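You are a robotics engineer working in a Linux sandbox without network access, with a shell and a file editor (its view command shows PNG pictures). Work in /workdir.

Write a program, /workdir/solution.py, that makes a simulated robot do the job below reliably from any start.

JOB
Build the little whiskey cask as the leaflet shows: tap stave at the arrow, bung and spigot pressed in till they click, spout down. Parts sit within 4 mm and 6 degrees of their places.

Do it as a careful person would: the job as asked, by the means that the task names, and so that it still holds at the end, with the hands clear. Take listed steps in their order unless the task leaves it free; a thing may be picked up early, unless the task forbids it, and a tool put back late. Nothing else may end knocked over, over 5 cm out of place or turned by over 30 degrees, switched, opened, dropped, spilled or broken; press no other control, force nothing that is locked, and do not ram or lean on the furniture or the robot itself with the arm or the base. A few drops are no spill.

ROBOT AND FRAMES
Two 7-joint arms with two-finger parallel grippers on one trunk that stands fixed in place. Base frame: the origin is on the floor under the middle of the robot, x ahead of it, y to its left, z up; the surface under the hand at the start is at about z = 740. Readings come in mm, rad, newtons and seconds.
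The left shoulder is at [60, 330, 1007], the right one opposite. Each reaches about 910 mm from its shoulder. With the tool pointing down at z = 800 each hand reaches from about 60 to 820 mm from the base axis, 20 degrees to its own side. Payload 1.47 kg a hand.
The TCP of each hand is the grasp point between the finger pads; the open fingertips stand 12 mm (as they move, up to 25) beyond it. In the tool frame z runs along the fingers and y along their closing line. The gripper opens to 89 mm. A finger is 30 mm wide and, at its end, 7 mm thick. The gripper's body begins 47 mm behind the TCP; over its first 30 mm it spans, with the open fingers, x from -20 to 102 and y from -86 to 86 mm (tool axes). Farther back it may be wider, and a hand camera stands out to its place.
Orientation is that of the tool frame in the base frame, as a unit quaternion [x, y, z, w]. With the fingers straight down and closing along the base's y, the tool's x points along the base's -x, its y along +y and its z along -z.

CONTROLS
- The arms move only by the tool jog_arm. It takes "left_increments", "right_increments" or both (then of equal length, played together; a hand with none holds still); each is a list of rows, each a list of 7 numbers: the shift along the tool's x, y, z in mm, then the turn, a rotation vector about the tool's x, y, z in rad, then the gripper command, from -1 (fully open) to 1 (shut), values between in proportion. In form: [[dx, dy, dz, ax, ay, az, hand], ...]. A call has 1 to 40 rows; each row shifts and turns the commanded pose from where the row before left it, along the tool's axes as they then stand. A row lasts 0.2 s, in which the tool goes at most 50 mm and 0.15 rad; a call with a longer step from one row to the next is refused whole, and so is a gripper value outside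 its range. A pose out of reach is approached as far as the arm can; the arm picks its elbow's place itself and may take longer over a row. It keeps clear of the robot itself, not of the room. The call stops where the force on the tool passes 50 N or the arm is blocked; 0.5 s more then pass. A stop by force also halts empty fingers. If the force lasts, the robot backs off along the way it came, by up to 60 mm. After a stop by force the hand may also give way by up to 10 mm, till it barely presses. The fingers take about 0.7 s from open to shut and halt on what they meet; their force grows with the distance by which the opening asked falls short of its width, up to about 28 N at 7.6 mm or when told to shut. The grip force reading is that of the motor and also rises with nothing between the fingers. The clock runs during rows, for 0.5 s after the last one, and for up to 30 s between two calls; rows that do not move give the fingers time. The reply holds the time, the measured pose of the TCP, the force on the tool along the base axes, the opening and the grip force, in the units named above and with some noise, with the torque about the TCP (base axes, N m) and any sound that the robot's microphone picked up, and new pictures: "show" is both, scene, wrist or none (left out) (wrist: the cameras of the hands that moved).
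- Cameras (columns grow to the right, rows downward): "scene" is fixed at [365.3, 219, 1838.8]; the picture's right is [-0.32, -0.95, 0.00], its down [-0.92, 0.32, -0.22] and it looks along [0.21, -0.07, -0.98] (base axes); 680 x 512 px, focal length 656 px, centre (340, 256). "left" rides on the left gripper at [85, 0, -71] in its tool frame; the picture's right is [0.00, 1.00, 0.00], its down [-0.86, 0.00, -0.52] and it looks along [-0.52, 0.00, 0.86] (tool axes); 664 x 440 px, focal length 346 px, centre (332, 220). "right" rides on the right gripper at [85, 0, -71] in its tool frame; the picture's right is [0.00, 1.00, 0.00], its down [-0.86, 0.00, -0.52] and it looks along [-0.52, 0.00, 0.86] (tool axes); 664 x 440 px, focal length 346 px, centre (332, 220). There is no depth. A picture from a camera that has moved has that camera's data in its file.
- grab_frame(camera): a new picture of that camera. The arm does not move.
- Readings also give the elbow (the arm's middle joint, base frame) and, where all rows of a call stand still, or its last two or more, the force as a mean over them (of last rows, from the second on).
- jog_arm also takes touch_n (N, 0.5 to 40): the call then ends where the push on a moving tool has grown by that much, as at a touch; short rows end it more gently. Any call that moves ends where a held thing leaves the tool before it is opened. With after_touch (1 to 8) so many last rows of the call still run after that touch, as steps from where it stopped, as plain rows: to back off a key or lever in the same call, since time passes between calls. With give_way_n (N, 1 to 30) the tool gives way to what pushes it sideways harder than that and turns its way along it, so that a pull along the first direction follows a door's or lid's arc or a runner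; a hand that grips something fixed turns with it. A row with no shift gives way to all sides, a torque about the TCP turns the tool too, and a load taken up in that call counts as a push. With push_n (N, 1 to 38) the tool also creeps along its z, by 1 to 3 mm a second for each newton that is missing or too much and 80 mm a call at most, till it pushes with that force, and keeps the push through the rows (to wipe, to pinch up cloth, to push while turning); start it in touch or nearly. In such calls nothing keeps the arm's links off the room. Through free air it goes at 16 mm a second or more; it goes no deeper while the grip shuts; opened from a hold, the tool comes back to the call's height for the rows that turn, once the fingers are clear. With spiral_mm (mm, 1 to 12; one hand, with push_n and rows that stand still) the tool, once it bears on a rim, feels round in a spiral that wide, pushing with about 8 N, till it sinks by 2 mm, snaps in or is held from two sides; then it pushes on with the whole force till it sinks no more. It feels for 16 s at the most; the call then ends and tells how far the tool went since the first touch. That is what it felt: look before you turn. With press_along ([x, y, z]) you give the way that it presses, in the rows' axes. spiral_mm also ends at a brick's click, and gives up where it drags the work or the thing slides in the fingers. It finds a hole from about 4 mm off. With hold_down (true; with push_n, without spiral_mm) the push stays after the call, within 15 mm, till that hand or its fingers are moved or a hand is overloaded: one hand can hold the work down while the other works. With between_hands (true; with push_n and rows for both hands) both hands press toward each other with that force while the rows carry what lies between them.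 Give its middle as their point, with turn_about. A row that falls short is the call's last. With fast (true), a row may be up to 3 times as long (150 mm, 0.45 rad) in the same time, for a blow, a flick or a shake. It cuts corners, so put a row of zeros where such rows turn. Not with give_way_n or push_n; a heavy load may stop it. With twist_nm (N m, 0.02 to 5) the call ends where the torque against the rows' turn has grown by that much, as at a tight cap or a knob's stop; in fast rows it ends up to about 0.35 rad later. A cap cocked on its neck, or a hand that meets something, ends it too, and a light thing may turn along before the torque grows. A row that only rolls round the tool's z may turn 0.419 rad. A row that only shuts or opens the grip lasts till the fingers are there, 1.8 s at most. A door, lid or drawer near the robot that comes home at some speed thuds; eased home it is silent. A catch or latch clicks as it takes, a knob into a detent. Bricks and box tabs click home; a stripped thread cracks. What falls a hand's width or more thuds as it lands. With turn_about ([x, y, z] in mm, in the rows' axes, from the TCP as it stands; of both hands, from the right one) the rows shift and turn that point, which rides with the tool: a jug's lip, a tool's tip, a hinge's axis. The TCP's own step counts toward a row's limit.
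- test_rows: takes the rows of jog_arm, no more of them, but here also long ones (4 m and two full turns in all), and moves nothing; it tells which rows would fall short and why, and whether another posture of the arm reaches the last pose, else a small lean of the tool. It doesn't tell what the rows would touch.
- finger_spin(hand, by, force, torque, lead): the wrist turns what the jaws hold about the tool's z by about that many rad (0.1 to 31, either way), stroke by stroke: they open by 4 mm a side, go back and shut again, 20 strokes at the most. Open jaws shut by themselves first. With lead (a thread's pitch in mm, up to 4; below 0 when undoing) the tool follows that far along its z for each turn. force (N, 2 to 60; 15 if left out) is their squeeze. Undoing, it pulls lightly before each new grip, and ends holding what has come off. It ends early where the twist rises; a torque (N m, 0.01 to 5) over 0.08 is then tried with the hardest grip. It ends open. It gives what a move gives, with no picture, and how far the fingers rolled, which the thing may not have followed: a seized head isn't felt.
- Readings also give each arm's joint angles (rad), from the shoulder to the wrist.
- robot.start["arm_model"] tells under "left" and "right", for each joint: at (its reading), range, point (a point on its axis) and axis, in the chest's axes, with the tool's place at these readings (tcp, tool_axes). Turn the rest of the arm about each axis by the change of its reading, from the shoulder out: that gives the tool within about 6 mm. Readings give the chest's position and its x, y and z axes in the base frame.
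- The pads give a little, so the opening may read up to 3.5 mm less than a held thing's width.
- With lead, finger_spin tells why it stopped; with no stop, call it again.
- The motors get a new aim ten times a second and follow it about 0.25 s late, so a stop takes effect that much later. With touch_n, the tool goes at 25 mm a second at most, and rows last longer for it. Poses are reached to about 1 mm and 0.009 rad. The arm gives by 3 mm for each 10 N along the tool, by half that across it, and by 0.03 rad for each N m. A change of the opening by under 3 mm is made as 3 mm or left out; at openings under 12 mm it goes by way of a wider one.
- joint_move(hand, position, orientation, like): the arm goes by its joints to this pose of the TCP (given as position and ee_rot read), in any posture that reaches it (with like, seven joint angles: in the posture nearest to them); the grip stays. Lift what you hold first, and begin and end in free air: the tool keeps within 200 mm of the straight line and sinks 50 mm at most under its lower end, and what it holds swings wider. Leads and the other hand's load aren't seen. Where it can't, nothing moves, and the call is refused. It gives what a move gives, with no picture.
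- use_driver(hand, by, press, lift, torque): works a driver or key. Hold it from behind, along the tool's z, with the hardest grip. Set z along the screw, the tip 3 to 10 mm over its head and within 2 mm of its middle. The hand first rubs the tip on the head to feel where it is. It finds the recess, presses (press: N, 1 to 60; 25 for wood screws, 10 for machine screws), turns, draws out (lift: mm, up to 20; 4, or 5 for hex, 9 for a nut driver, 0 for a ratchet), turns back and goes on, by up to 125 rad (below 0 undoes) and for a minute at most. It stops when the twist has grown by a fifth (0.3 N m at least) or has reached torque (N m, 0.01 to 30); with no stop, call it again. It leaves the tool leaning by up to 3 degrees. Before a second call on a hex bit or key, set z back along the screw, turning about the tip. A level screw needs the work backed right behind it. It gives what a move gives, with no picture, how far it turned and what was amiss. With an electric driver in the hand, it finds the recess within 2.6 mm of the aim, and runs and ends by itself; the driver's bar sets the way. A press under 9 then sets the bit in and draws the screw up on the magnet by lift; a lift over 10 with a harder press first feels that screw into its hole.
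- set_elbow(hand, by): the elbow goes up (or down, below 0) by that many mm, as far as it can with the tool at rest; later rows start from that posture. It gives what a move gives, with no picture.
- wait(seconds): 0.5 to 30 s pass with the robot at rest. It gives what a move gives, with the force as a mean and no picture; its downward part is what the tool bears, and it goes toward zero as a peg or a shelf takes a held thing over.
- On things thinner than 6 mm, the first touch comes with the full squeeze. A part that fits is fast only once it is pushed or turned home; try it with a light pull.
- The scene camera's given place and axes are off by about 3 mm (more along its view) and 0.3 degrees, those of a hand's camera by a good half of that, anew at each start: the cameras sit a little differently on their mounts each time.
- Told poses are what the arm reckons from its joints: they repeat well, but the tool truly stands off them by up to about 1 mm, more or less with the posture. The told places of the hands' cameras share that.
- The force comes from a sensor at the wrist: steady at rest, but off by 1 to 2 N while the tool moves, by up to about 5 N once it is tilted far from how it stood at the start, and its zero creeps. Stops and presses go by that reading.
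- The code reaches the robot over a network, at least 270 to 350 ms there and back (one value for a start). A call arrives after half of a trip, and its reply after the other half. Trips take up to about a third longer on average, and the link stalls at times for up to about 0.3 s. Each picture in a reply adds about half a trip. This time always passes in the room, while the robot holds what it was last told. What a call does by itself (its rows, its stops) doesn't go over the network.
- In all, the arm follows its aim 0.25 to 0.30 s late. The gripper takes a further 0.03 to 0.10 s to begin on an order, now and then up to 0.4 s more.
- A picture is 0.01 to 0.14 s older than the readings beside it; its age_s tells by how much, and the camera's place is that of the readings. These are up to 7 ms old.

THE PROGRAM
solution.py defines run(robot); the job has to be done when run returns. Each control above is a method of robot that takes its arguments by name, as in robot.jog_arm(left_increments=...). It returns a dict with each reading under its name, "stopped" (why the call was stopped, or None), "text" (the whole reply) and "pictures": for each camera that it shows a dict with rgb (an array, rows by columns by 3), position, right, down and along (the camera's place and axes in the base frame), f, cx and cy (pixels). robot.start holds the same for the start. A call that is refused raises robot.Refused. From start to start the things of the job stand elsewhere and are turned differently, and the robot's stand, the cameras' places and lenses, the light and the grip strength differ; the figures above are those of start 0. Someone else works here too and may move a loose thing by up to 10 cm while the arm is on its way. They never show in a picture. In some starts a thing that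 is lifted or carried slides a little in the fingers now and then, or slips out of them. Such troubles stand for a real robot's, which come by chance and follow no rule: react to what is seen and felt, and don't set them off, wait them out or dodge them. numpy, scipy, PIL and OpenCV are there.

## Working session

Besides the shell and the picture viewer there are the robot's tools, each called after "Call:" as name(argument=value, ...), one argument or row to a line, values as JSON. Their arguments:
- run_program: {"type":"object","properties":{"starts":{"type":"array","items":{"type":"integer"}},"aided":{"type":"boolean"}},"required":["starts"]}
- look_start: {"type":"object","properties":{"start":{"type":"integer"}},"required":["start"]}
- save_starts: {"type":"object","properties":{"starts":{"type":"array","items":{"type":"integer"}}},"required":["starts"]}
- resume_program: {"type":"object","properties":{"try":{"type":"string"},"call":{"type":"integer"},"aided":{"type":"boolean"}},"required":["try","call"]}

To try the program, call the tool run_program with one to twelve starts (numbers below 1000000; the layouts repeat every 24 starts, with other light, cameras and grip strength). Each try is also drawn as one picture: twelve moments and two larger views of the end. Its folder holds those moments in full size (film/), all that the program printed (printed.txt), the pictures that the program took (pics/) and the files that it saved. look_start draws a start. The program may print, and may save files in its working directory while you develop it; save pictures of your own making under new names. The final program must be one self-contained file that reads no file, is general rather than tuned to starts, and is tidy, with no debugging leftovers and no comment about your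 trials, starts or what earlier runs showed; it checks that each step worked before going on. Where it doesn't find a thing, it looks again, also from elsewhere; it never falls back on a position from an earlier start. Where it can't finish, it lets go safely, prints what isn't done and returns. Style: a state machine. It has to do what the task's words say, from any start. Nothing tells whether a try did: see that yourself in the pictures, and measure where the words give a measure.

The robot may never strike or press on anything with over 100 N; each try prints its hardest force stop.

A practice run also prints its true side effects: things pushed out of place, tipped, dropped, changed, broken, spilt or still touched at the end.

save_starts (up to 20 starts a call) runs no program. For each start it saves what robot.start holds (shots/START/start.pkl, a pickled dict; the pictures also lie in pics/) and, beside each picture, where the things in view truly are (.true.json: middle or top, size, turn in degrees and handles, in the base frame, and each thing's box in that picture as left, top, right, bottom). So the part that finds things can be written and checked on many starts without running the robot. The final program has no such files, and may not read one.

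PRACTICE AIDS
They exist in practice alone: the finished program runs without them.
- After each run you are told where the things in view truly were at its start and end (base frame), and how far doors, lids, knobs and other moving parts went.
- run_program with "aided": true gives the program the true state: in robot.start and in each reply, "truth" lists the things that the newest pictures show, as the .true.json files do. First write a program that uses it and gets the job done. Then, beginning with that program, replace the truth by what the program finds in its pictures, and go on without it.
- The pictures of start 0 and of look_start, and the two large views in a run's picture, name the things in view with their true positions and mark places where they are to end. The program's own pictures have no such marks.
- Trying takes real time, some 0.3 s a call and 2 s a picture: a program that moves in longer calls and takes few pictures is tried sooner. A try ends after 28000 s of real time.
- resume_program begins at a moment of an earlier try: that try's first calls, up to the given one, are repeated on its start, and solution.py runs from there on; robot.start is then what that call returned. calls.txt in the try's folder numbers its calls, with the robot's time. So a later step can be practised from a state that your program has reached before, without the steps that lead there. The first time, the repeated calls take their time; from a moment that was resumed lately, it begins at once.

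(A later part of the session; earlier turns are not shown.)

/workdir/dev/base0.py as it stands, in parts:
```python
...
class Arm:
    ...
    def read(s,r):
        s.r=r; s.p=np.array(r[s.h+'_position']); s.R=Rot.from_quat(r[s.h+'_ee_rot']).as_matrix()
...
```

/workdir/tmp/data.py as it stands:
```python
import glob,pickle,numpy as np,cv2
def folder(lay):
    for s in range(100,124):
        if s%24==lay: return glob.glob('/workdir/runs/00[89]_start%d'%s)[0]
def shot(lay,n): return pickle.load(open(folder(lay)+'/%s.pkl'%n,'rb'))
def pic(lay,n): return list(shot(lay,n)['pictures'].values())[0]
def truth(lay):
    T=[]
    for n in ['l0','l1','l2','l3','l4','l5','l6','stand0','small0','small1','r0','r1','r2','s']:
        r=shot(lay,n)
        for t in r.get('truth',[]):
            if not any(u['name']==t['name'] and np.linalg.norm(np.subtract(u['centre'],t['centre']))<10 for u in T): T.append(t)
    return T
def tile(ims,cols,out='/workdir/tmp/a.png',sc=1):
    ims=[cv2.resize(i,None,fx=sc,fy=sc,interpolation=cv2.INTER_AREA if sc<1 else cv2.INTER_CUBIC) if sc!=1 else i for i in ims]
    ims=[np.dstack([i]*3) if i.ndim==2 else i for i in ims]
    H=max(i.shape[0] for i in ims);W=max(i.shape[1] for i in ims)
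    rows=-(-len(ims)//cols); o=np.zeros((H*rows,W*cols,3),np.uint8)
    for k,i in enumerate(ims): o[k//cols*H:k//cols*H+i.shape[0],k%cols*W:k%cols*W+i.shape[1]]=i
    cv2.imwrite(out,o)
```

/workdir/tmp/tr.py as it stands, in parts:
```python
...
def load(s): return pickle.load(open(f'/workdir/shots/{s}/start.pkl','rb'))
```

```bash
cd /workdir; mkdir -p src; cat > src/00_head.py <<'E'
"""Builds the little whiskey cask: staves, hoops, head, bung and spigot, in the leaflet's order.

Lengths are in mm, angles in rad, poses are 4 x 4 matrices in the robot's base frame.
"""
import itertools

import cv2
import numpy as np
from scipy import ndimage
from scipy.spatial.transform import Rotation

TABLE = 740.0
X, Y, Z = np.eye(3)


# ---------------------------------------------------------------- geometry

def unit(v):
    v = np.asarray(v, float)
    return v / (np.linalg.norm(v, axis=-1, keepdims=True) + 1e-12)


def norm(v):
    return np.linalg.norm(v, axis=-1)


def rad(degrees):
    return np.radians(degrees)


def about(axis, angle):
    """Rotation matrices about the x (0), y (1) or z (2) axis."""
    angle = np.asarray(angle, float)
    m = np.zeros(angle.shape + (3, 3))
    i, j = (axis + 1) % 3, (axis + 2) % 3
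    m[..., axis, axis] = 1
    m[..., i, i] = m[..., j, j] = np.cos(angle)
    m[..., j, i] = np.sin(angle)
    m[..., i, j] = -np.sin(angle)
    return m


def pose(p=(0, 0, 0), r=None):
    t = np.eye(4)
    t[:3, 3] = p
    if r is not None:
        t[:3, :3] = r
    return t


def turn(axis, angle):
    return pose(r=about(axis, angle))


def frame(z, x):
    """The rotation with this z axis, and its x axis as near to x as can be."""
    z = unit(z)
    x = unit(x - z * np.sum(x * z, axis=-1, keepdims=True))
    return np.stack([x, np.cross(z, x), z], axis=-1)


def inv(t):
    return pose(-t[:3, :3].T @ t[:3, 3], t[:3, :3].T)


def apply(t, points):
    return np.asarray(points, float) @ t[:3, :3].T + t[:3, 3]


def shifted(t, by):
    return pose(t[:3, 3] + by, t[:3, :3])


def nudged(t, step):
    """The pose shifted by step[:3] and turned about its own origin by step[3:], in base axes."""
    return pose(t[:3, 3] + step[:3], Rotation.from_rotvec(step[3:]).as_matrix() @ t[:3, :3])


def offset(a, b):
    """The step that nudges pose a into pose b."""
    return np.r_[b[:3, 3] - a[:3, 3], Rotation.from_matrix(b[:3, :3] @ a[:3, :3].T).as_rotvec()]


def apart(a, b):
    """Distance and angle between two poses."""
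    step = offset(a, b)
    return norm(step[:3]), norm(step[3:])


def heading(angle):
    return np.stack([np.cos(angle), np.sin(angle), np.zeros_like(angle)], axis=-1)


def bearing(v):
    return np.arctan2(v[..., 1], v[..., 0])


def grid(*axes):
    return np.stack(np.meshgrid(*axes, indexing="ij"), axis=-1).reshape(-1, len(axes)).astype(float)

E
cat > src/10_shapes.py <<'E'

# ---------------------------------------------------------------- shapes of the parts

class Shape:
    """A surface of stacked outlines, with sample points on the edges that can show in a picture."""

    def __init__(self, *solids, spacing=5.0):
        edges, quads = [], []
        for rings in solids:
            rings = np.asarray(rings, float)
            caps = np.broadcast_to(rings[[0, -1]].mean(1, keepdims=True), rings[[0, -1]].shape)
            hollow = np.allclose(rings[0], rings[-1])
            full = np.concatenate([rings[-2:-1], rings] if hollow else [caps[:1], rings, caps[1:]])
            ahead = np.roll(full, -1, axis=1)
            quad = np.stack([full[:-1], ahead[:-1], ahead[1:], full[1:]], axis=2)
            normal = unit(np.cross(quad[:, :, 2] - quad[:, :, 0], quad[:, :, 3] - quad[:, :, 1]))
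            middle = quad.mean(2)
            quads.append(quad[int(hollow):].reshape(-1, 4, 3))
            for i, j in np.ndindex(len(full) - 2, full.shape[1]):
                edges.append((full[i + 1, j], ahead[i + 1, j], normal[i, j], normal[i + 1, j], middle[i + 1, j]))
                if hollow or i < len(full) - 3:
                    edges.append((full[i + 1, j], full[i + 2, j], normal[i + 1, j - 1], normal[i + 1, j],
                                  middle[i + 1, j]))
        a, b, n1, n2, beside = np.array(edges).transpose(1, 0, 2)
        bent = np.sum(n1 * n2, axis=1) < 0.9999
        count = np.maximum(1, np.round(norm(b - a) / spacing)).astype(int) * bent
        k = np.repeat(np.arange(len(a)), count)
        share = np.concatenate([(np.arange(n) + 0.5) / max(n, 1) for n in count])
        self.points = a[k] + (b - a)[k] * share[:, None]
        self.tangents = unit(b - a)[k]
        self.weights = np.minimum(1, norm(b - a)[k] / count[k] / spacing)
        self.normals = np.stack([n1[k], n2[k]])
        self.sharp = np.sum(n1 * n2, axis=1)[k] < 0.75
        self.convex = np.sum((beside - a) * n1, axis=1)[k] < 0
        self.quads = np.concatenate(quads)
        self.corners = np.unique(self.quads.reshape(-1, 3).round(2), axis=0)

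    def placed(self, t):
        return apply(t, self.quads)


def block(x, y, z):
    return [[(x[0], y[0], h), (x[1], y[0], h), (x[1], y[1], h), (x[0], y[1], h)] for h in z]


def lathe(profile, sides=32):
    """A round solid from (radius, height) pairs; a profile that closes on itself makes a ring."""
    around = heading((np.arange(sides) + 0.5) * 2 * np.pi / sides)
    return np.array([around * radius + Z * height for radius, height in profile])

E
cat > src/20_view.py <<'E'

# ---------------------------------------------------------------- pictures and fitting shapes to them

def sample(image, uv):
    """The image's values at the points uv (..., 2); zero outside."""
    flat = np.asarray(uv, np.float32).reshape(-1, 2)
    n = len(flat)
    padded = np.zeros((n // 512 + 1, 512, 2), np.float32)
    padded.reshape(-1, 2)[:n] = flat
    values = cv2.remap(image, padded, None, cv2.INTER_LINEAR, borderMode=cv2.BORDER_CONSTANT)
    return values.reshape((-1,) + image.shape[2:])[:n].reshape(uv.shape[:-1] + image.shape[2:])


def blur(image, sigma):
    return cv2.GaussianBlur(image, (0, 0), sigma)


class View:
    """One picture with its camera pose, its colours relative to the bench, and its edges."""

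    def __init__(self, picture, mount=np.eye(4), screens=(), bench=None):
        self.told = pose(picture["position"], frame(picture["along"], np.array(picture["right"], float)))
        self.pose = self.told @ mount
        self.f = picture["f"]
        self.centre = np.array([picture["cx"], picture["cy"]]) - 0.5
        self.size = np.array(picture["rgb"].shape[1::-1])
        self.screens = np.concatenate([np.zeros((0, 4, 3))] + list(screens))
        # Highlights are compressed by the camera; undoing that keeps colours alike in sun and shade.
        curve = np.interp(np.arange(256), [0, 190, 218, 245, 255], [0, 190, 222, 267, 297]).astype(np.float32)
        rgb = blur(curve[picture["rgb"]], 0.6)
        smooth = blur(rgb, 0.9) + 4
        red, yellow = np.log(smooth[..., 0] / smooth[..., 1]), np.log(smooth[..., 1] / smooth[..., 2])
        self.bench = self.bench_colour(smooth, red, yellow) if bench is None else bench
        self.red, self.yellow = red - self.bench[0], yellow - self.bench[1]
        self.light = smooth[..., 1] / np.float32(self.bench[2])
        self.clipped = smooth[..., 0] > 288
        r, g, b = cv2.split(rgb)
        k_red, k_yellow = np.exp(self.bench[:2]).astype(np.float32)
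        channels = cv2.merge([(r + g + b) / 3, 2.5 * (r / k_red - g), g - k_yellow * b])
        scale = 1 / (blur(channels[..., 0].copy(), 4) + 15)
        gx, gy = (cv2.Scharr(channels, -1, *d, scale=1 / 32) for d in ((1, 0), (0, 1)))
        # Edges as vectors of the doubled angle, so that only the part across a given line can be read off.
        doubled = np.dstack([(gx * gx - gy * gy).sum(2), 2 * (gx * gy).sum(2)])
        self.edges = doubled * (scale / (np.sqrt(norm(doubled)) + 1e-6))[..., None]

    def bench_colour(self, smooth, red, yellow):
        """The commonest wood colour in the picture: two colour ratios and its brightness."""
        wood = (smooth[..., 1] > 30) & (smooth[..., 0] < 235) & (red > 0.08) & (yellow > 0.22)
        if wood.sum() < 500:
            return np.array([0.22, 0.4, 100], np.float32)
        counts, bins = np.histogram(red[wood], np.arange(0, 0.7, 0.01))
        wood &= np.abs(red - bins[ndimage.gaussian_filter1d(counts.astype(float), 1.5).argmax()] - 0.005) < 0.04
        return np.array([np.median(c[wood]) for c in (red, yellow, smooth[..., 1])], np.float32)

    @property
    def eye(self):
        return self.pose[:3, 3]

    def project(self, points):
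        local = (points - self.eye) @ self.pose[:3, :3]
        return local[..., :2] * (self.f / np.maximum(local[..., 2:], 1)) + self.centre

    def rays(self, uv):
        flat = (np.asarray(uv, float) - self.centre) / self.f
        return np.concatenate([flat, np.ones_like(flat[..., :1])], axis=-1) @ self.pose[:3, :3].T

    def on_level(self, uv, height):
        rays = self.rays(uv)
        return self.eye + rays * ((height - self.eye[2]) / np.minimum(rays[..., 2:], -1e-3))

    def inside(self, uv, border=3):
        return ((uv > border) & (uv < self.size - 1 - border)).all(-1)

    def hidden(self, points, quads, depth=1.5):
        """Which points lie more than depth behind one of the quads."""
        corners = quads - self.eye
        normal = np.cross(corners[:, 2] - corners[:, 0], corners[:, 3] - corners[:, 1])
        reach = np.sum(normal * corners.mean(1), axis=1)
        rays = points - self.eye
        uv, box = self.project(points), self.project(quads)
        keep = (reach < 0) & (box.max(1) > uv.min(0, initial=1e9)).all(1) & (box.min(1) < uv.max(0, initial=-1e9)).all(1)
        corners, normal, reach = corners[keep], normal[keep], reach[keep]
        sides = np.cross(corners, np.roll(corners, -1, axis=1)).reshape(-1, 3)
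        within = (rays @ sides.T <= 1e-3).reshape(len(rays), -1, 4).all(2)
        share = reach / np.minimum(rays @ normal.T, -1e-9)
        return (within & (share < 1 - depth / norm(rays)[:, None])).any(1)

    def mask(self, quads, grow=0):
        """The pixels that the quads cover."""
        image = np.zeros(self.size[::-1], np.uint8)
        front = ((quads - self.eye) @ self.pose[:3, 2]).min(1) > 3
        for corners in np.clip(self.project(quads[front]), -1e4, 1e4):
            cv2.fillConvexPoly(image, np.round(corners * 4).astype(np.int32), 1, shift=2)
        return (cv2.dilate(image, np.ones((2 * grow + 1,) * 2, np.uint8)) if grow else image) > 0

    def shown_edges(self, shape, t, screens=None):
        """The shape's edge samples that this view shows, and their weights."""
        facing = np.sum(shape.normals * (apply(inv(t), self.eye) - shape.points), axis=2) > 0
        outline = (facing[0] != facing[1]) & shape.convex
        k = np.flatnonzero(outline | (facing[0] & facing[1] & shape.sharp))
        k = k[self.inside(self.project(apply(t, shape.points[k])))]
        quads = [self.screens, shape.placed(t)] + ([] if screens is None else [screens])
        k = k[~self.hidden(apply(t, shape.points[k]), np.concatenate(quads))]
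        return k, shape.weights[k] * np.where(outline[k], 1.0, 0.4)

    def across(self, points, tangents, offsets):
        """Edge strength at the offsets (pixels) across projected edges, with the unit normals used."""
        uv = self.project(points)
        along = unit(self.project(points + 0.5 * tangents) - uv)
        normal = along[:, ::-1] * (1, -1)
        doubled = np.stack([normal[:, 0] ** 2 - normal[:, 1] ** 2, 2 * normal[:, 0] * normal[:, 1]], axis=1)
        field = sample(self.edges, uv[:, None] + offsets[:, None] * normal[:, None])
        return np.maximum(0, np.sum(field * doubled[:, None], axis=2)), uv, normal

    def pulls(self, shape, t, shown, reach):
        """How far each shown edge sample is from a picture edge: Jacobian by a nudge of t, misses and weights."""
        k, weights = shown
        points = apply(t, shape.points[k])
        offsets = np.arange(-np.ceil(reach * 2) - 1, np.ceil(reach * 2) + 1.1, 0.75)
        strength, uv, normal = self.across(points, shape.tangents[k] @ t[:3, :3].T, offsets)
        left, mid, right = strength[:, :-2], strength[:, 1:-1], strength[:, 2:]
        merit = (mid >= left) * (mid > right) * mid / (mid + EDGE) * np.exp(-0.5 * (offsets[1:-1] / (1.3 * reach)) ** 2)
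        rows, best = np.arange(len(k)), merit.argmax(1)
        left, mid, right = left[rows, best], mid[rows, best], right[rows, best]
        miss = offsets[best + 1] + 0.375 * np.clip((left - right) / np.minimum(left - 2 * mid + right, -1e-6), -1, 1)
        depth = (points - self.eye) @ self.pose[:3, 2]
        slope = np.c_[normal * self.f, -np.sum(normal * (uv - self.centre), axis=1)] / depth[:, None] @ self.pose[:3, :3].T
        trust = (merit[rows, best] > 0) * mid ** 2 / (mid ** 2 + EDGE ** 2)
        return np.c_[slope, np.cross(points - t[:3, 3], slope)], miss, weights * trust

    def agreement(self, shape, t, shown):
        """The weight of the shown samples that lie on a picture edge."""
        if not len(shown[0]):
            return 0.0
        _, miss, weights = self.pulls(shape, t, shown, 1.0)
        return np.sum(weights * np.exp(-0.5 * (miss / 1.1) ** 2))


EDGE = 0.035
FREE = (30, 30, 30, 0.5, 0.5, 0.5)
FLAT = (30, 30, 0.02, 1e-4, 1e-4, 0.5)


def fit(shape, t, views, slack=FREE, reaches=(5, 3, 2, 1.2, 1), screens=None, axes=np.eye(3)):
    """Refines the shape's pose on the views' edges; slack is how far it may stray, along and about the axes.

    Gives the pose, the share of its shown edges that the pictures bear out, and how much of them shows.
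    """
    both = np.kron(np.eye(2), axes)
    prior = both @ np.diag(1 / np.square(slack)) @ both.T
    first, shown, shown_at = t, None, None
    for reach in reaches:
        if shown is None or np.dot(apart(t, shown_at), (1, 40)) > 5:
            shown, shown_at = [v.shown_edges(shape, t, screens) for v in views], t
        parts = [v.pulls(shape, t, s, reach) for v, s in zip(views, shown) if len(s[0])]
        if not parts:
            return t, 0.0, 0.0
        slope, miss, weights = (np.concatenate(p) for p in zip(*parts))
        home, step = prior @ offset(t, first), np.zeros(6)
        for scale in (reach, 0.6 * reach, 0.5 * reach):
            weighted = slope.T * (weights / (1 + ((miss - slope @ step) / scale) ** 2) / (2 * reach))
            step = np.linalg.solve(weighted @ slope + prior, weighted @ miss + home)
        t = nudged(t, step)
    total = sum(s[1].sum() for s in shown)
    return t, sum(v.agreement(shape, t, s) for v, s in zip(views, shown)) / (total + 1e-6), total

E
cat > dev/build.py <<'E'
import glob,sys
def source(upto='99'):
    return ''.join(open(f).read() for f in sorted(glob.glob('/workdir/src/[0-9]*.py')) if f.split('/')[-1][:2]<=upto)
if __name__=='__main__':
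    s=source().rstrip('\n')+'\n'
    for f in sys.argv[1:]: s+='\n\n'+open(f).read()
    open('/workdir/solution.py','w').write(s); print(len(s.splitlines()),'lines')
E
cat > tmp/lib.py <<'E'
import sys,time,pickle,glob
sys.path.insert(0,'/workdir/dev')
import build
open('/workdir/tmp/_all.py','w').write(build.source())
from _all import *
from data import *
np.set_printoptions(precision=2,suppress=True,linewidth=170)
def draw(v,rgb,items,sc=2,gam=0.7,crop=None,screens=None):
    im=cv2.resize((255*(rgb[...,::-1]/255.)**gam).astype(np.uint8),None,fx=sc,fy=sc,interpolation=cv2.INTER_CUBIC);U=[]
    cols=[(0,255,0),(255,0,255),(255,255,0),(0,0,255),(255,0,0),(0,255,255),(255,255,255),(128,255,128)]
    for n,(shape,t) in enumerate(items):
        k,w=v.shown_edges(shape,t,screens);P=apply(t,shape.points[k]);T=shape.tangents[k]@t[:3,:3].T*0.8
        a=(v.project(P-T)+.5)*sc-.5;b=(v.project(P+T)+.5)*sc-.5;U.append(a)
        for p,q in zip(a,b): cv2.line(im,tuple(np.round(p*8).astype(int).tolist()),tuple(np.round(q*8).astype(int).tolist()),cols[n%8],1,cv2.LINE_AA,3)
    if crop is not None and len(np.concatenate(U)):
        U=np.concatenate(U);lo=np.maximum(U.min(0)-crop,0).astype(int);hi=(U.max(0)+crop).astype(int);im=im[lo[1]:hi[1],lo[0]:hi[0]]
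    return im
def shape_fit(make,x0,obs,sig,its=6,slack=FREE):
    """obs: list of (views,t); fits shape parameters with a free pose for each"""
    x=np.array(x0,float);T=[t for _,t in obs]
    for it in range(its):
        S=make(x);H=np.diag(1/np.square(sig));g=H@(np.array(x0)-x);sc=[]
        D=[]
        for j in range(len(x)):
            y=x.copy();y[j]+=1e-3;S2=make(y);D.append((S2.points-S.points)/1e-3 if S2.points.shape==S.points.shape else S.points*0)
        D=np.array(D)
        for i,(views,_) in enumerate(obs):
            T[i],s,_=fit(S,T[i],views,slack=slack,reaches=(4,3,2,1.5) if it==0 else (1.5,1));sc.append(s);A=[];B=[];W=[]
            for v in views:
                sh=v.shown_edges(S,T[i])
                if not len(sh[0]): continue
                J,m,w=v.pulls(S,T[i],sh,2 if it<its-2 else 1.2);A.append(np.c_[np.einsum('jnk,nk->nj',D[:,sh[0]]@T[i][:3,:3].T,J[:,:3]),J]);B.append(m);W.append(w/(1+(m/1.)**2))
            A,B,W=map(np.concatenate,(A,B,W));h=A.T*W@A;b=A.T*W@B;n=len(x);h[n:,n:]+=np.diag(1/np.square(slack))
            K=h[:n,n:]@np.linalg.inv(h[n:,n:]);H=H+h[:n,:n]-K@h[n:,:n];g=g+b[:n]-K@b[n:]
        x+=np.linalg.solve(H,g)
    print(x,'\n sd',np.sqrt(np.diag(np.linalg.inv(H))),'\n score',np.array(sc));return x,T
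E
cat > tmp/fs.py <<'E'
from lib import *
def stave(x):
    a,gap=42,x[0]
    prof=[(0,x[1]),(x[2],x[3]),(x[4],x[5]),(x[6],x[7]),(x[6],x[8]),(x[9],x[10]),(x[9],x[11]),(x[12],x[13]),(x[12],x[14]),(125,x[15])]
    rings=[]
    for z,t in prof:
        r=a+t;h=np.pi/8-np.arcsin(gap/r);ang=np.linspace(h,-h,7);w=a*np.tan(np.pi/8)-gap/np.cos(np.pi/8)
        rings.append(np.r_[[[-w,0,z],[w,0,z]],np.c_[r*np.sin(ang),r*np.cos(ang)-a,np.full(7,z)]]-[0,8.5,62.5])
    return Shape(np.array(rings),spacing=3.13)
obs=[];pics=[]
for a in (163,118,73,28,-17,-62,-107):
    c=pickle.load(open('../runs/006_start1/tap_%d.pkl'%a,'rb'))['pictures']['right']
    tool=pose([420,0,1030],frame(-Z,heading(rad(a))))
    scr=Shape(block((-17,17),(5,20),(-60,25.5)),block((-17,17),(-20,-5),(-60,25.5))).placed(tool)
    v=View(c,screens=[scr]);t=tool@pose([0,-2.5,58],frame(-Z,X));obs.append(([v],t));pics.append(c)
x0=[0.5,11.5,18,12,52,17,69.5,17,15,90,14.5,12.3,110.5,12,9.7,9.7]
x,T=shape_fit(stave,x0,obs,[1,2,5,2,5,2,3,.3,2,3,2,2,3,2,2,2],its=10)
tile([draw(o[0][0],c['rgb'],[(stave(x),t)],sc=2.5,crop=12) for o,c,t in zip(obs,pics,T)],7)
for a,t in zip((163,118,73,28,-17,-62,-107),T):
    tool=pose([420,0,1030],frame(-Z,heading(rad(a))));print(offset(pose([0,-2.5,58],frame(-Z,X)),inv(tool)@t)*[1,1,1,57,57,57])
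E
cd tmp; python3 fs.py
```

```text
[ -0.15  11.74  17.4   12.1   50.42  17.01  69.33  17.22  14.76  89.75  14.23  11.94 111.    11.23   9.36   8.44] 
 sd [0.1  0.21 1.95 0.26 1.54 0.2  0.24 0.14 0.18 0.2  0.17 0.19 0.23 0.19 0.25 0.24] 
 score [0.92 0.79 0.78 0.84 0.76 0.85 0.46]
[-1.    3.42 -2.   -1.11  0.07 -0.39]
[ 1.03  2.07  0.59 -1.07  1.02 -0.01]
[ 4.15  1.6  -0.3  -0.57  0.01  0.86]
[ 2.21 -0.98 -1.16 -0.08  1.24 -0.43]
[ 0.27 -2.2  -0.78 -0.37  0.45 -0.37]
[-1.6  -2.02  0.05 -0.16 -0.13 -0.46]
[10.89 -0.18 -0.99 -2.41 -8.64  2.17]
```

```bash
cd /workdir; ls; ls src dev tmp runs; wc -l src/* dev/*.py tmp/*.py
```

```text
dev
pics
runs
shots
solution.py
src
start0
tmp
dev:
__pycache__
base0.py
build.py
kin0.py

runs:
002_start1
004_start0
005_start0
006_start1
007_start0
007_start1
008_start100
008_start101
008_start102
008_start103
008_start104
008_start105
008_start106
008_start107
008_start108
008_start109
008_start110
008_start111
009_start112
009_start113
009_start114
009_start115
009_start116
009_start117
009_start118
009_start119
009_start120
009_start121
009_start122
009_start123

src:
00_head.py
10_shapes.py
20_view.py

tmp:
_all.py
a.png
b.png
data.py
fs.py
k.py
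lib.py
m0.png
m12.png
m16.png
m4.png
m8.png
mont.py
rect.py
sun.py
tr.py
v.py
  100 src/00_head.py
   50 src/10_shapes.py
  166 src/20_view.py
   73 dev/base0.py
    7 dev/build.py
   31 dev/kin0.py
  316 tmp/_all.py
   20 tmp/data.py
   20 tmp/fs.py
   15 tmp/k.py
   36 tmp/lib.py
    6 tmp/mont.py
   22 tmp/rect.py
   21 tmp/sun.py
    9 tmp/tr.py
   18 tmp/v.py
  910 total
```

```bash
cd /workdir; cat src/00_head.py src/10_shapes.py src/20_view.py
```

```text
"""Builds the little whiskey cask: staves, hoops, head, bung and spigot, in the leaflet's order.

Lengths are in mm, angles in rad, poses are 4 x 4 matrices in the robot's base frame.
"""
import itertools

import cv2
import numpy as np
from scipy import ndimage
from scipy.spatial.transform import Rotation

TABLE = 740.0
X, Y, Z = np.eye(3)


# ---------------------------------------------------------------- geometry

def unit(v):
    v = np.asarray(v, float)
    return v / (np.linalg.norm(v, axis=-1, keepdims=True) + 1e-12)


def norm(v):
    return np.linalg.norm(v, axis=-1)


def rad(degrees):
    return np.radians(degrees)


def about(axis, angle):
    """Rotation matrices about the x (0), y (1) or z (2) axis."""
    angle = np.asarray(angle, float)
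    m = np.zeros(angle.shape + (3, 3))
    i, j = (axis + 1) % 3, (axis + 2) % 3
    m[..., axis, axis] = 1
    m[..., i, i] = m[..., j, j] = np.cos(angle)
    m[..., j, i] = np.sin(angle)
    m[..., i, j] = -np.sin(angle)
    return m


def pose(p=(0, 0, 0), r=None):
    t = np.eye(4)
    t[:3, 3] = p
    if r is not None:
        t[:3, :3] = r
    return t


def turn(axis, angle):
    return pose(r=about(axis, angle))


def frame(z, x):
    """The rotation with this z axis, and its x axis as near to x as can be."""
    z = unit(z)
    x = unit(x - z * np.sum(x * z, axis=-1, keepdims=True))
    return np.stack([x, np.cross(z, x), z], axis=-1)


def inv(t):
    return pose(-t[:3, :3].T @ t[:3, 3], t[:3, :3].T)


def apply(t, points):
    return np.asarray(points, float) @ t[:3, :3].T + t[:3, 3]


def shifted(t, by):
    return pose(t[:3, 3] + by, t[:3, :3])


def nudged(t, step):
    """The pose shifted by step[:3] and turned about its own origin by step[3:], in base axes."""
    return pose(t[:3, 3] + step[:3], Rotation.from_rotvec(step[3:]).as_matrix() @ t[:3, :3])


def offset(a, b):
    """The step that nudges pose a into pose b."""
    return np.r_[b[:3, 3] - a[:3, 3], Rotation.from_matrix(b[:3, :3] @ a[:3, :3].T).as_rotvec()]


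def apart(a, b):
    """Distance and angle between two poses."""
    step = offset(a, b)
    return norm(step[:3]), norm(step[3:])


def heading(angle):
    return np.stack([np.cos(angle), np.sin(angle), np.zeros_like(angle)], axis=-1)


def bearing(v):
    return np.arctan2(v[..., 1], v[..., 0])


def grid(*axes):
    return np.stack(np.meshgrid(*axes, indexing="ij"), axis=-1).reshape(-1, len(axes)).astype(float)


# ---------------------------------------------------------------- shapes of the parts

class Shape:
    """A surface of stacked outlines, with sample points on the edges that can show in a picture."""

    def __init__(self, *solids, spacing=5.0):
        edges, quads = [], []
        for rings in solids:
            rings = np.asarray(rings, float)
            caps = np.broadcast_to(rings[[0, -1]].mean(1, keepdims=True), rings[[0, -1]].shape)
            hollow = np.allclose(rings[0], rings[-1])
            full = np.concatenate([rings[-2:-1], rings] if hollow else [caps[:1], rings, caps[1:]])
            ahead = np.roll(full, -1, axis=1)
            quad = np.stack([full[:-1], ahead[:-1], ahead[1:], full[1:]], axis=2)
            normal = unit(np.cross(quad[:, :, 2] - quad[:, :, 0], quad[:, :, 3] - quad[:, :, 1]))
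            middle = quad.mean(2)
            quads.append(quad[int(hollow):].reshape(-1, 4, 3))
            for i, j in np.ndindex(len(full) - 2, full.shape[1]):
                edges.append((full[i + 1, j], ahead[i + 1, j], normal[i, j], normal[i + 1, j], middle[i + 1, j]))
                if hollow or i < len(full) - 3:
                    edges.append((full[i + 1, j], full[i + 2, j], normal[i + 1, j - 1], normal[i + 1, j],
                                  middle[i + 1, j]))
        a, b, n1, n2, beside = np.array(edges).transpose(1, 0, 2)
        bent = np.sum(n1 * n2, axis=1) < 0.9999
        count = np.maximum(1, np.round(norm(b - a) / spacing)).astype(int) * bent
        k = np.repeat(np.arange(len(a)), count)
        share = np.concatenate([(np.arange(n) + 0.5) / max(n, 1) for n in count])
        self.points = a[k] + (b - a)[k] * share[:, None]
        self.tangents = unit(b - a)[k]
        self.weights = np.minimum(1, norm(b - a)[k] / count[k] / spacing)
        self.normals = np.stack([n1[k], n2[k]])
        self.sharp = np.sum(n1 * n2, axis=1)[k] < 0.75
        self.convex = np.sum((beside - a) * n1, axis=1)[k] < 0
        self.quads = np.concatenate(quads)
        self.corners = np.unique(self.quads.reshape(-1, 3).round(2), axis=0)

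    def placed(self, t):
        return apply(t, self.quads)


def block(x, y, z):
    return [[(x[0], y[0], h), (x[1], y[0], h), (x[1], y[1], h), (x[0], y[1], h)] for h in z]


def lathe(profile, sides=32):
    """A round solid from (radius, height) pairs; a profile that closes on itself makes a ring."""
    around = heading((np.arange(sides) + 0.5) * 2 * np.pi / sides)
    return np.array([around * radius + Z * height for radius, height in profile])


# ---------------------------------------------------------------- pictures and fitting shapes to them

def sample(image, uv):
    """The image's values at the points uv (..., 2); zero outside."""
    flat = np.asarray(uv, np.float32).reshape(-1, 2)
    n = len(flat)
    padded = np.zeros((n // 512 + 1, 512, 2), np.float32)
    padded.reshape(-1, 2)[:n] = flat
    values = cv2.remap(image, padded, None, cv2.INTER_LINEAR, borderMode=cv2.BORDER_CONSTANT)
    return values.reshape((-1,) + image.shape[2:])[:n].reshape(uv.shape[:-1] + image.shape[2:])


def blur(image, sigma):
    return cv2.GaussianBlur(image, (0, 0), sigma)


class View:
    """One picture with its camera pose, its colours relative to the bench, and its edges."""

    def __init__(self, picture, mount=np.eye(4), screens=(), bench=None):
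        self.told = pose(picture["position"], frame(picture["along"], np.array(picture["right"], float)))
        self.pose = self.told @ mount
        self.f = picture["f"]
        self.centre = np.array([picture["cx"], picture["cy"]]) - 0.5
        self.size = np.array(picture["rgb"].shape[1::-1])
        self.screens = np.concatenate([np.zeros((0, 4, 3))] + list(screens))
        # Highlights are compressed by the camera; undoing that keeps colours alike in sun and shade.
        curve = np.interp(np.arange(256), [0, 190, 218, 245, 255], [0, 190, 222, 267, 297]).astype(np.float32)
        rgb = blur(curve[picture["rgb"]], 0.6)
        smooth = blur(rgb, 0.9) + 4
        red, yellow = np.log(smooth[..., 0] / smooth[..., 1]), np.log(smooth[..., 1] / smooth[..., 2])
        self.bench = self.bench_colour(smooth, red, yellow) if bench is None else bench
        self.red, self.yellow = red - self.bench[0], yellow - self.bench[1]
        self.light = smooth[..., 1] / np.float32(self.bench[2])
        self.clipped = smooth[..., 0] > 288
        r, g, b = cv2.split(rgb)
        k_red, k_yellow = np.exp(self.bench[:2]).astype(np.float32)
        channels = cv2.merge([(r + g + b) / 3, 2.5 * (r / k_red - g), g - k_yellow * b])
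        scale = 1 / (blur(channels[..., 0].copy(), 4) + 15)
        gx, gy = (cv2.Scharr(channels, -1, *d, scale=1 / 32) for d in ((1, 0), (0, 1)))
        # Edges as vectors of the doubled angle, so that only the part across a given line can be read off.
        doubled = np.dstack([(gx * gx - gy * gy).sum(2), 2 * (gx * gy).sum(2)])
        self.edges = doubled * (scale / (np.sqrt(norm(doubled)) + 1e-6))[..., None]

    def bench_colour(self, smooth, red, yellow):
        """The commonest wood colour in the picture: two colour ratios and its brightness."""
        wood = (smooth[..., 1] > 30) & (smooth[..., 0] < 235) & (red > 0.08) & (yellow > 0.22)
        if wood.sum() < 500:
            return np.array([0.22, 0.4, 100], np.float32)
        counts, bins = np.histogram(red[wood], np.arange(0, 0.7, 0.01))
        wood &= np.abs(red - bins[ndimage.gaussian_filter1d(counts.astype(float), 1.5).argmax()] - 0.005) < 0.04
        return np.array([np.median(c[wood]) for c in (red, yellow, smooth[..., 1])], np.float32)

    @property
    def eye(self):
        return self.pose[:3, 3]

    def project(self, points):
        local = (points - self.eye) @ self.pose[:3, :3]
        return local[..., :2] * (self.f / np.maximum(local[..., 2:], 1)) + self.centre

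    def rays(self, uv):
        flat = (np.asarray(uv, float) - self.centre) / self.f
        return np.concatenate([flat, np.ones_like(flat[..., :1])], axis=-1) @ self.pose[:3, :3].T

    def on_level(self, uv, height):
        rays = self.rays(uv)
        return self.eye + rays * ((height - self.eye[2]) / np.minimum(rays[..., 2:], -1e-3))

    def inside(self, uv, border=3):
        return ((uv > border) & (uv < self.size - 1 - border)).all(-1)

    def hidden(self, points, quads, depth=1.5):
        """Which points lie more than depth behind one of the quads."""
        corners = quads - self.eye
        normal = np.cross(corners[:, 2] - corners[:, 0], corners[:, 3] - corners[:, 1])
        reach = np.sum(normal * corners.mean(1), axis=1)
        rays = points - self.eye
        uv, box = self.project(points), self.project(quads)
        keep = (reach < 0) & (box.max(1) > uv.min(0, initial=1e9)).all(1) & (box.min(1) < uv.max(0, initial=-1e9)).all(1)
        corners, normal, reach = corners[keep], normal[keep], reach[keep]
        sides = np.cross(corners, np.roll(corners, -1, axis=1)).reshape(-1, 3)
        within = (rays @ sides.T <= 1e-3).reshape(len(rays), -1, 4).all(2)
        share = reach / np.minimum(rays @ normal.T, -1e-9)
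        return (within & (share < 1 - depth / norm(rays)[:, None])).any(1)

    def mask(self, quads, grow=0):
        """The pixels that the quads cover."""
        image = np.zeros(self.size[::-1], np.uint8)
        front = ((quads - self.eye) @ self.pose[:3, 2]).min(1) > 3
        for corners in np.clip(self.project(quads[front]), -1e4, 1e4):
            cv2.fillConvexPoly(image, np.round(corners * 4).astype(np.int32), 1, shift=2)
        return (cv2.dilate(image, np.ones((2 * grow + 1,) * 2, np.uint8)) if grow else image) > 0

    def shown_edges(self, shape, t, screens=None):
        """The shape's edge samples that this view shows, and their weights."""
        facing = np.sum(shape.normals * (apply(inv(t), self.eye) - shape.points), axis=2) > 0
        outline = (facing[0] != facing[1]) & shape.convex
        k = np.flatnonzero(outline | (facing[0] & facing[1] & shape.sharp))
        k = k[self.inside(self.project(apply(t, shape.points[k])))]
        quads = [self.screens, shape.placed(t)] + ([] if screens is None else [screens])
        k = k[~self.hidden(apply(t, shape.points[k]), np.concatenate(quads))]
        return k, shape.weights[k] * np.where(outline[k], 1.0, 0.4)

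    def across(self, points, tangents, offsets):
        """Edge strength at the offsets (pixels) across projected edges, with the unit normals used."""
        uv = self.project(points)
        along = unit(self.project(points + 0.5 * tangents) - uv)
        normal = along[:, ::-1] * (1, -1)
        doubled = np.stack([normal[:, 0] ** 2 - normal[:, 1] ** 2, 2 * normal[:, 0] * normal[:, 1]], axis=1)
        field = sample(self.edges, uv[:, None] + offsets[:, None] * normal[:, None])
        return np.maximum(0, np.sum(field * doubled[:, None], axis=2)), uv, normal

    def pulls(self, shape, t, shown, reach):
        """How far each shown edge sample is from a picture edge: Jacobian by a nudge of t, misses and weights."""
        k, weights = shown
        points = apply(t, shape.points[k])
        offsets = np.arange(-np.ceil(reach * 2) - 1, np.ceil(reach * 2) + 1.1, 0.75)
        strength, uv, normal = self.across(points, shape.tangents[k] @ t[:3, :3].T, offsets)
        left, mid, right = strength[:, :-2], strength[:, 1:-1], strength[:, 2:]
        merit = (mid >= left) * (mid > right) * mid / (mid + EDGE) * np.exp(-0.5 * (offsets[1:-1] / (1.3 * reach)) ** 2)
        rows, best = np.arange(len(k)), merit.argmax(1)
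        left, mid, right = left[rows, best], mid[rows, best], right[rows, best]
        miss = offsets[best + 1] + 0.375 * np.clip((left - right) / np.minimum(left - 2 * mid + right, -1e-6), -1, 1)
        depth = (points - self.eye) @ self.pose[:3, 2]
        slope = np.c_[normal * self.f, -np.sum(normal * (uv - self.centre), axis=1)] / depth[:, None] @ self.pose[:3, :3].T
        trust = (merit[rows, best] > 0) * mid ** 2 / (mid ** 2 + EDGE ** 2)
        return np.c_[slope, np.cross(points - t[:3, 3], slope)], miss, weights * trust

    def agreement(self, shape, t, shown):
        """The weight of the shown samples that lie on a picture edge."""
        if not len(shown[0]):
            return 0.0
        _, miss, weights = self.pulls(shape, t, shown, 1.0)
        return np.sum(weights * np.exp(-0.5 * (miss / 1.1) ** 2))


EDGE = 0.035
FREE = (30, 30, 30, 0.5, 0.5, 0.5)
FLAT = (30, 30, 0.02, 1e-4, 1e-4, 0.5)


def fit(shape, t, views, slack=FREE, reaches=(5, 3, 2, 1.2, 1), screens=None, axes=np.eye(3)):
    """Refines the shape's pose on the views' edges; slack is how far it may stray, along and about the axes.

    Gives the pose, the share of its shown edges that the pictures bear out, and how much of them shows.
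    """
    both = np.kron(np.eye(2), axes)
    prior = both @ np.diag(1 / np.square(slack)) @ both.T
    first, shown, shown_at = t, None, None
    for reach in reaches:
        if shown is None or np.dot(apart(t, shown_at), (1, 40)) > 5:
            shown, shown_at = [v.shown_edges(shape, t, screens) for v in views], t
        parts = [v.pulls(shape, t, s, reach) for v, s in zip(views, shown) if len(s[0])]
        if not parts:
            return t, 0.0, 0.0
        slope, miss, weights = (np.concatenate(p) for p in zip(*parts))
        home, step = prior @ offset(t, first), np.zeros(6)
        for scale in (reach, 0.6 * reach, 0.5 * reach):
            weighted = slope.T * (weights / (1 + ((miss - slope @ step) / scale) ** 2) / (2 * reach))
            step = np.linalg.solve(weighted @ slope + prior, weighted @ miss + home)
        t = nudged(t, step)
    total = sum(s[1].sum() for s in shown)
    return t, sum(v.agreement(shape, t, s) for v, s in zip(views, shown)) / (total + 1e-6), total
```

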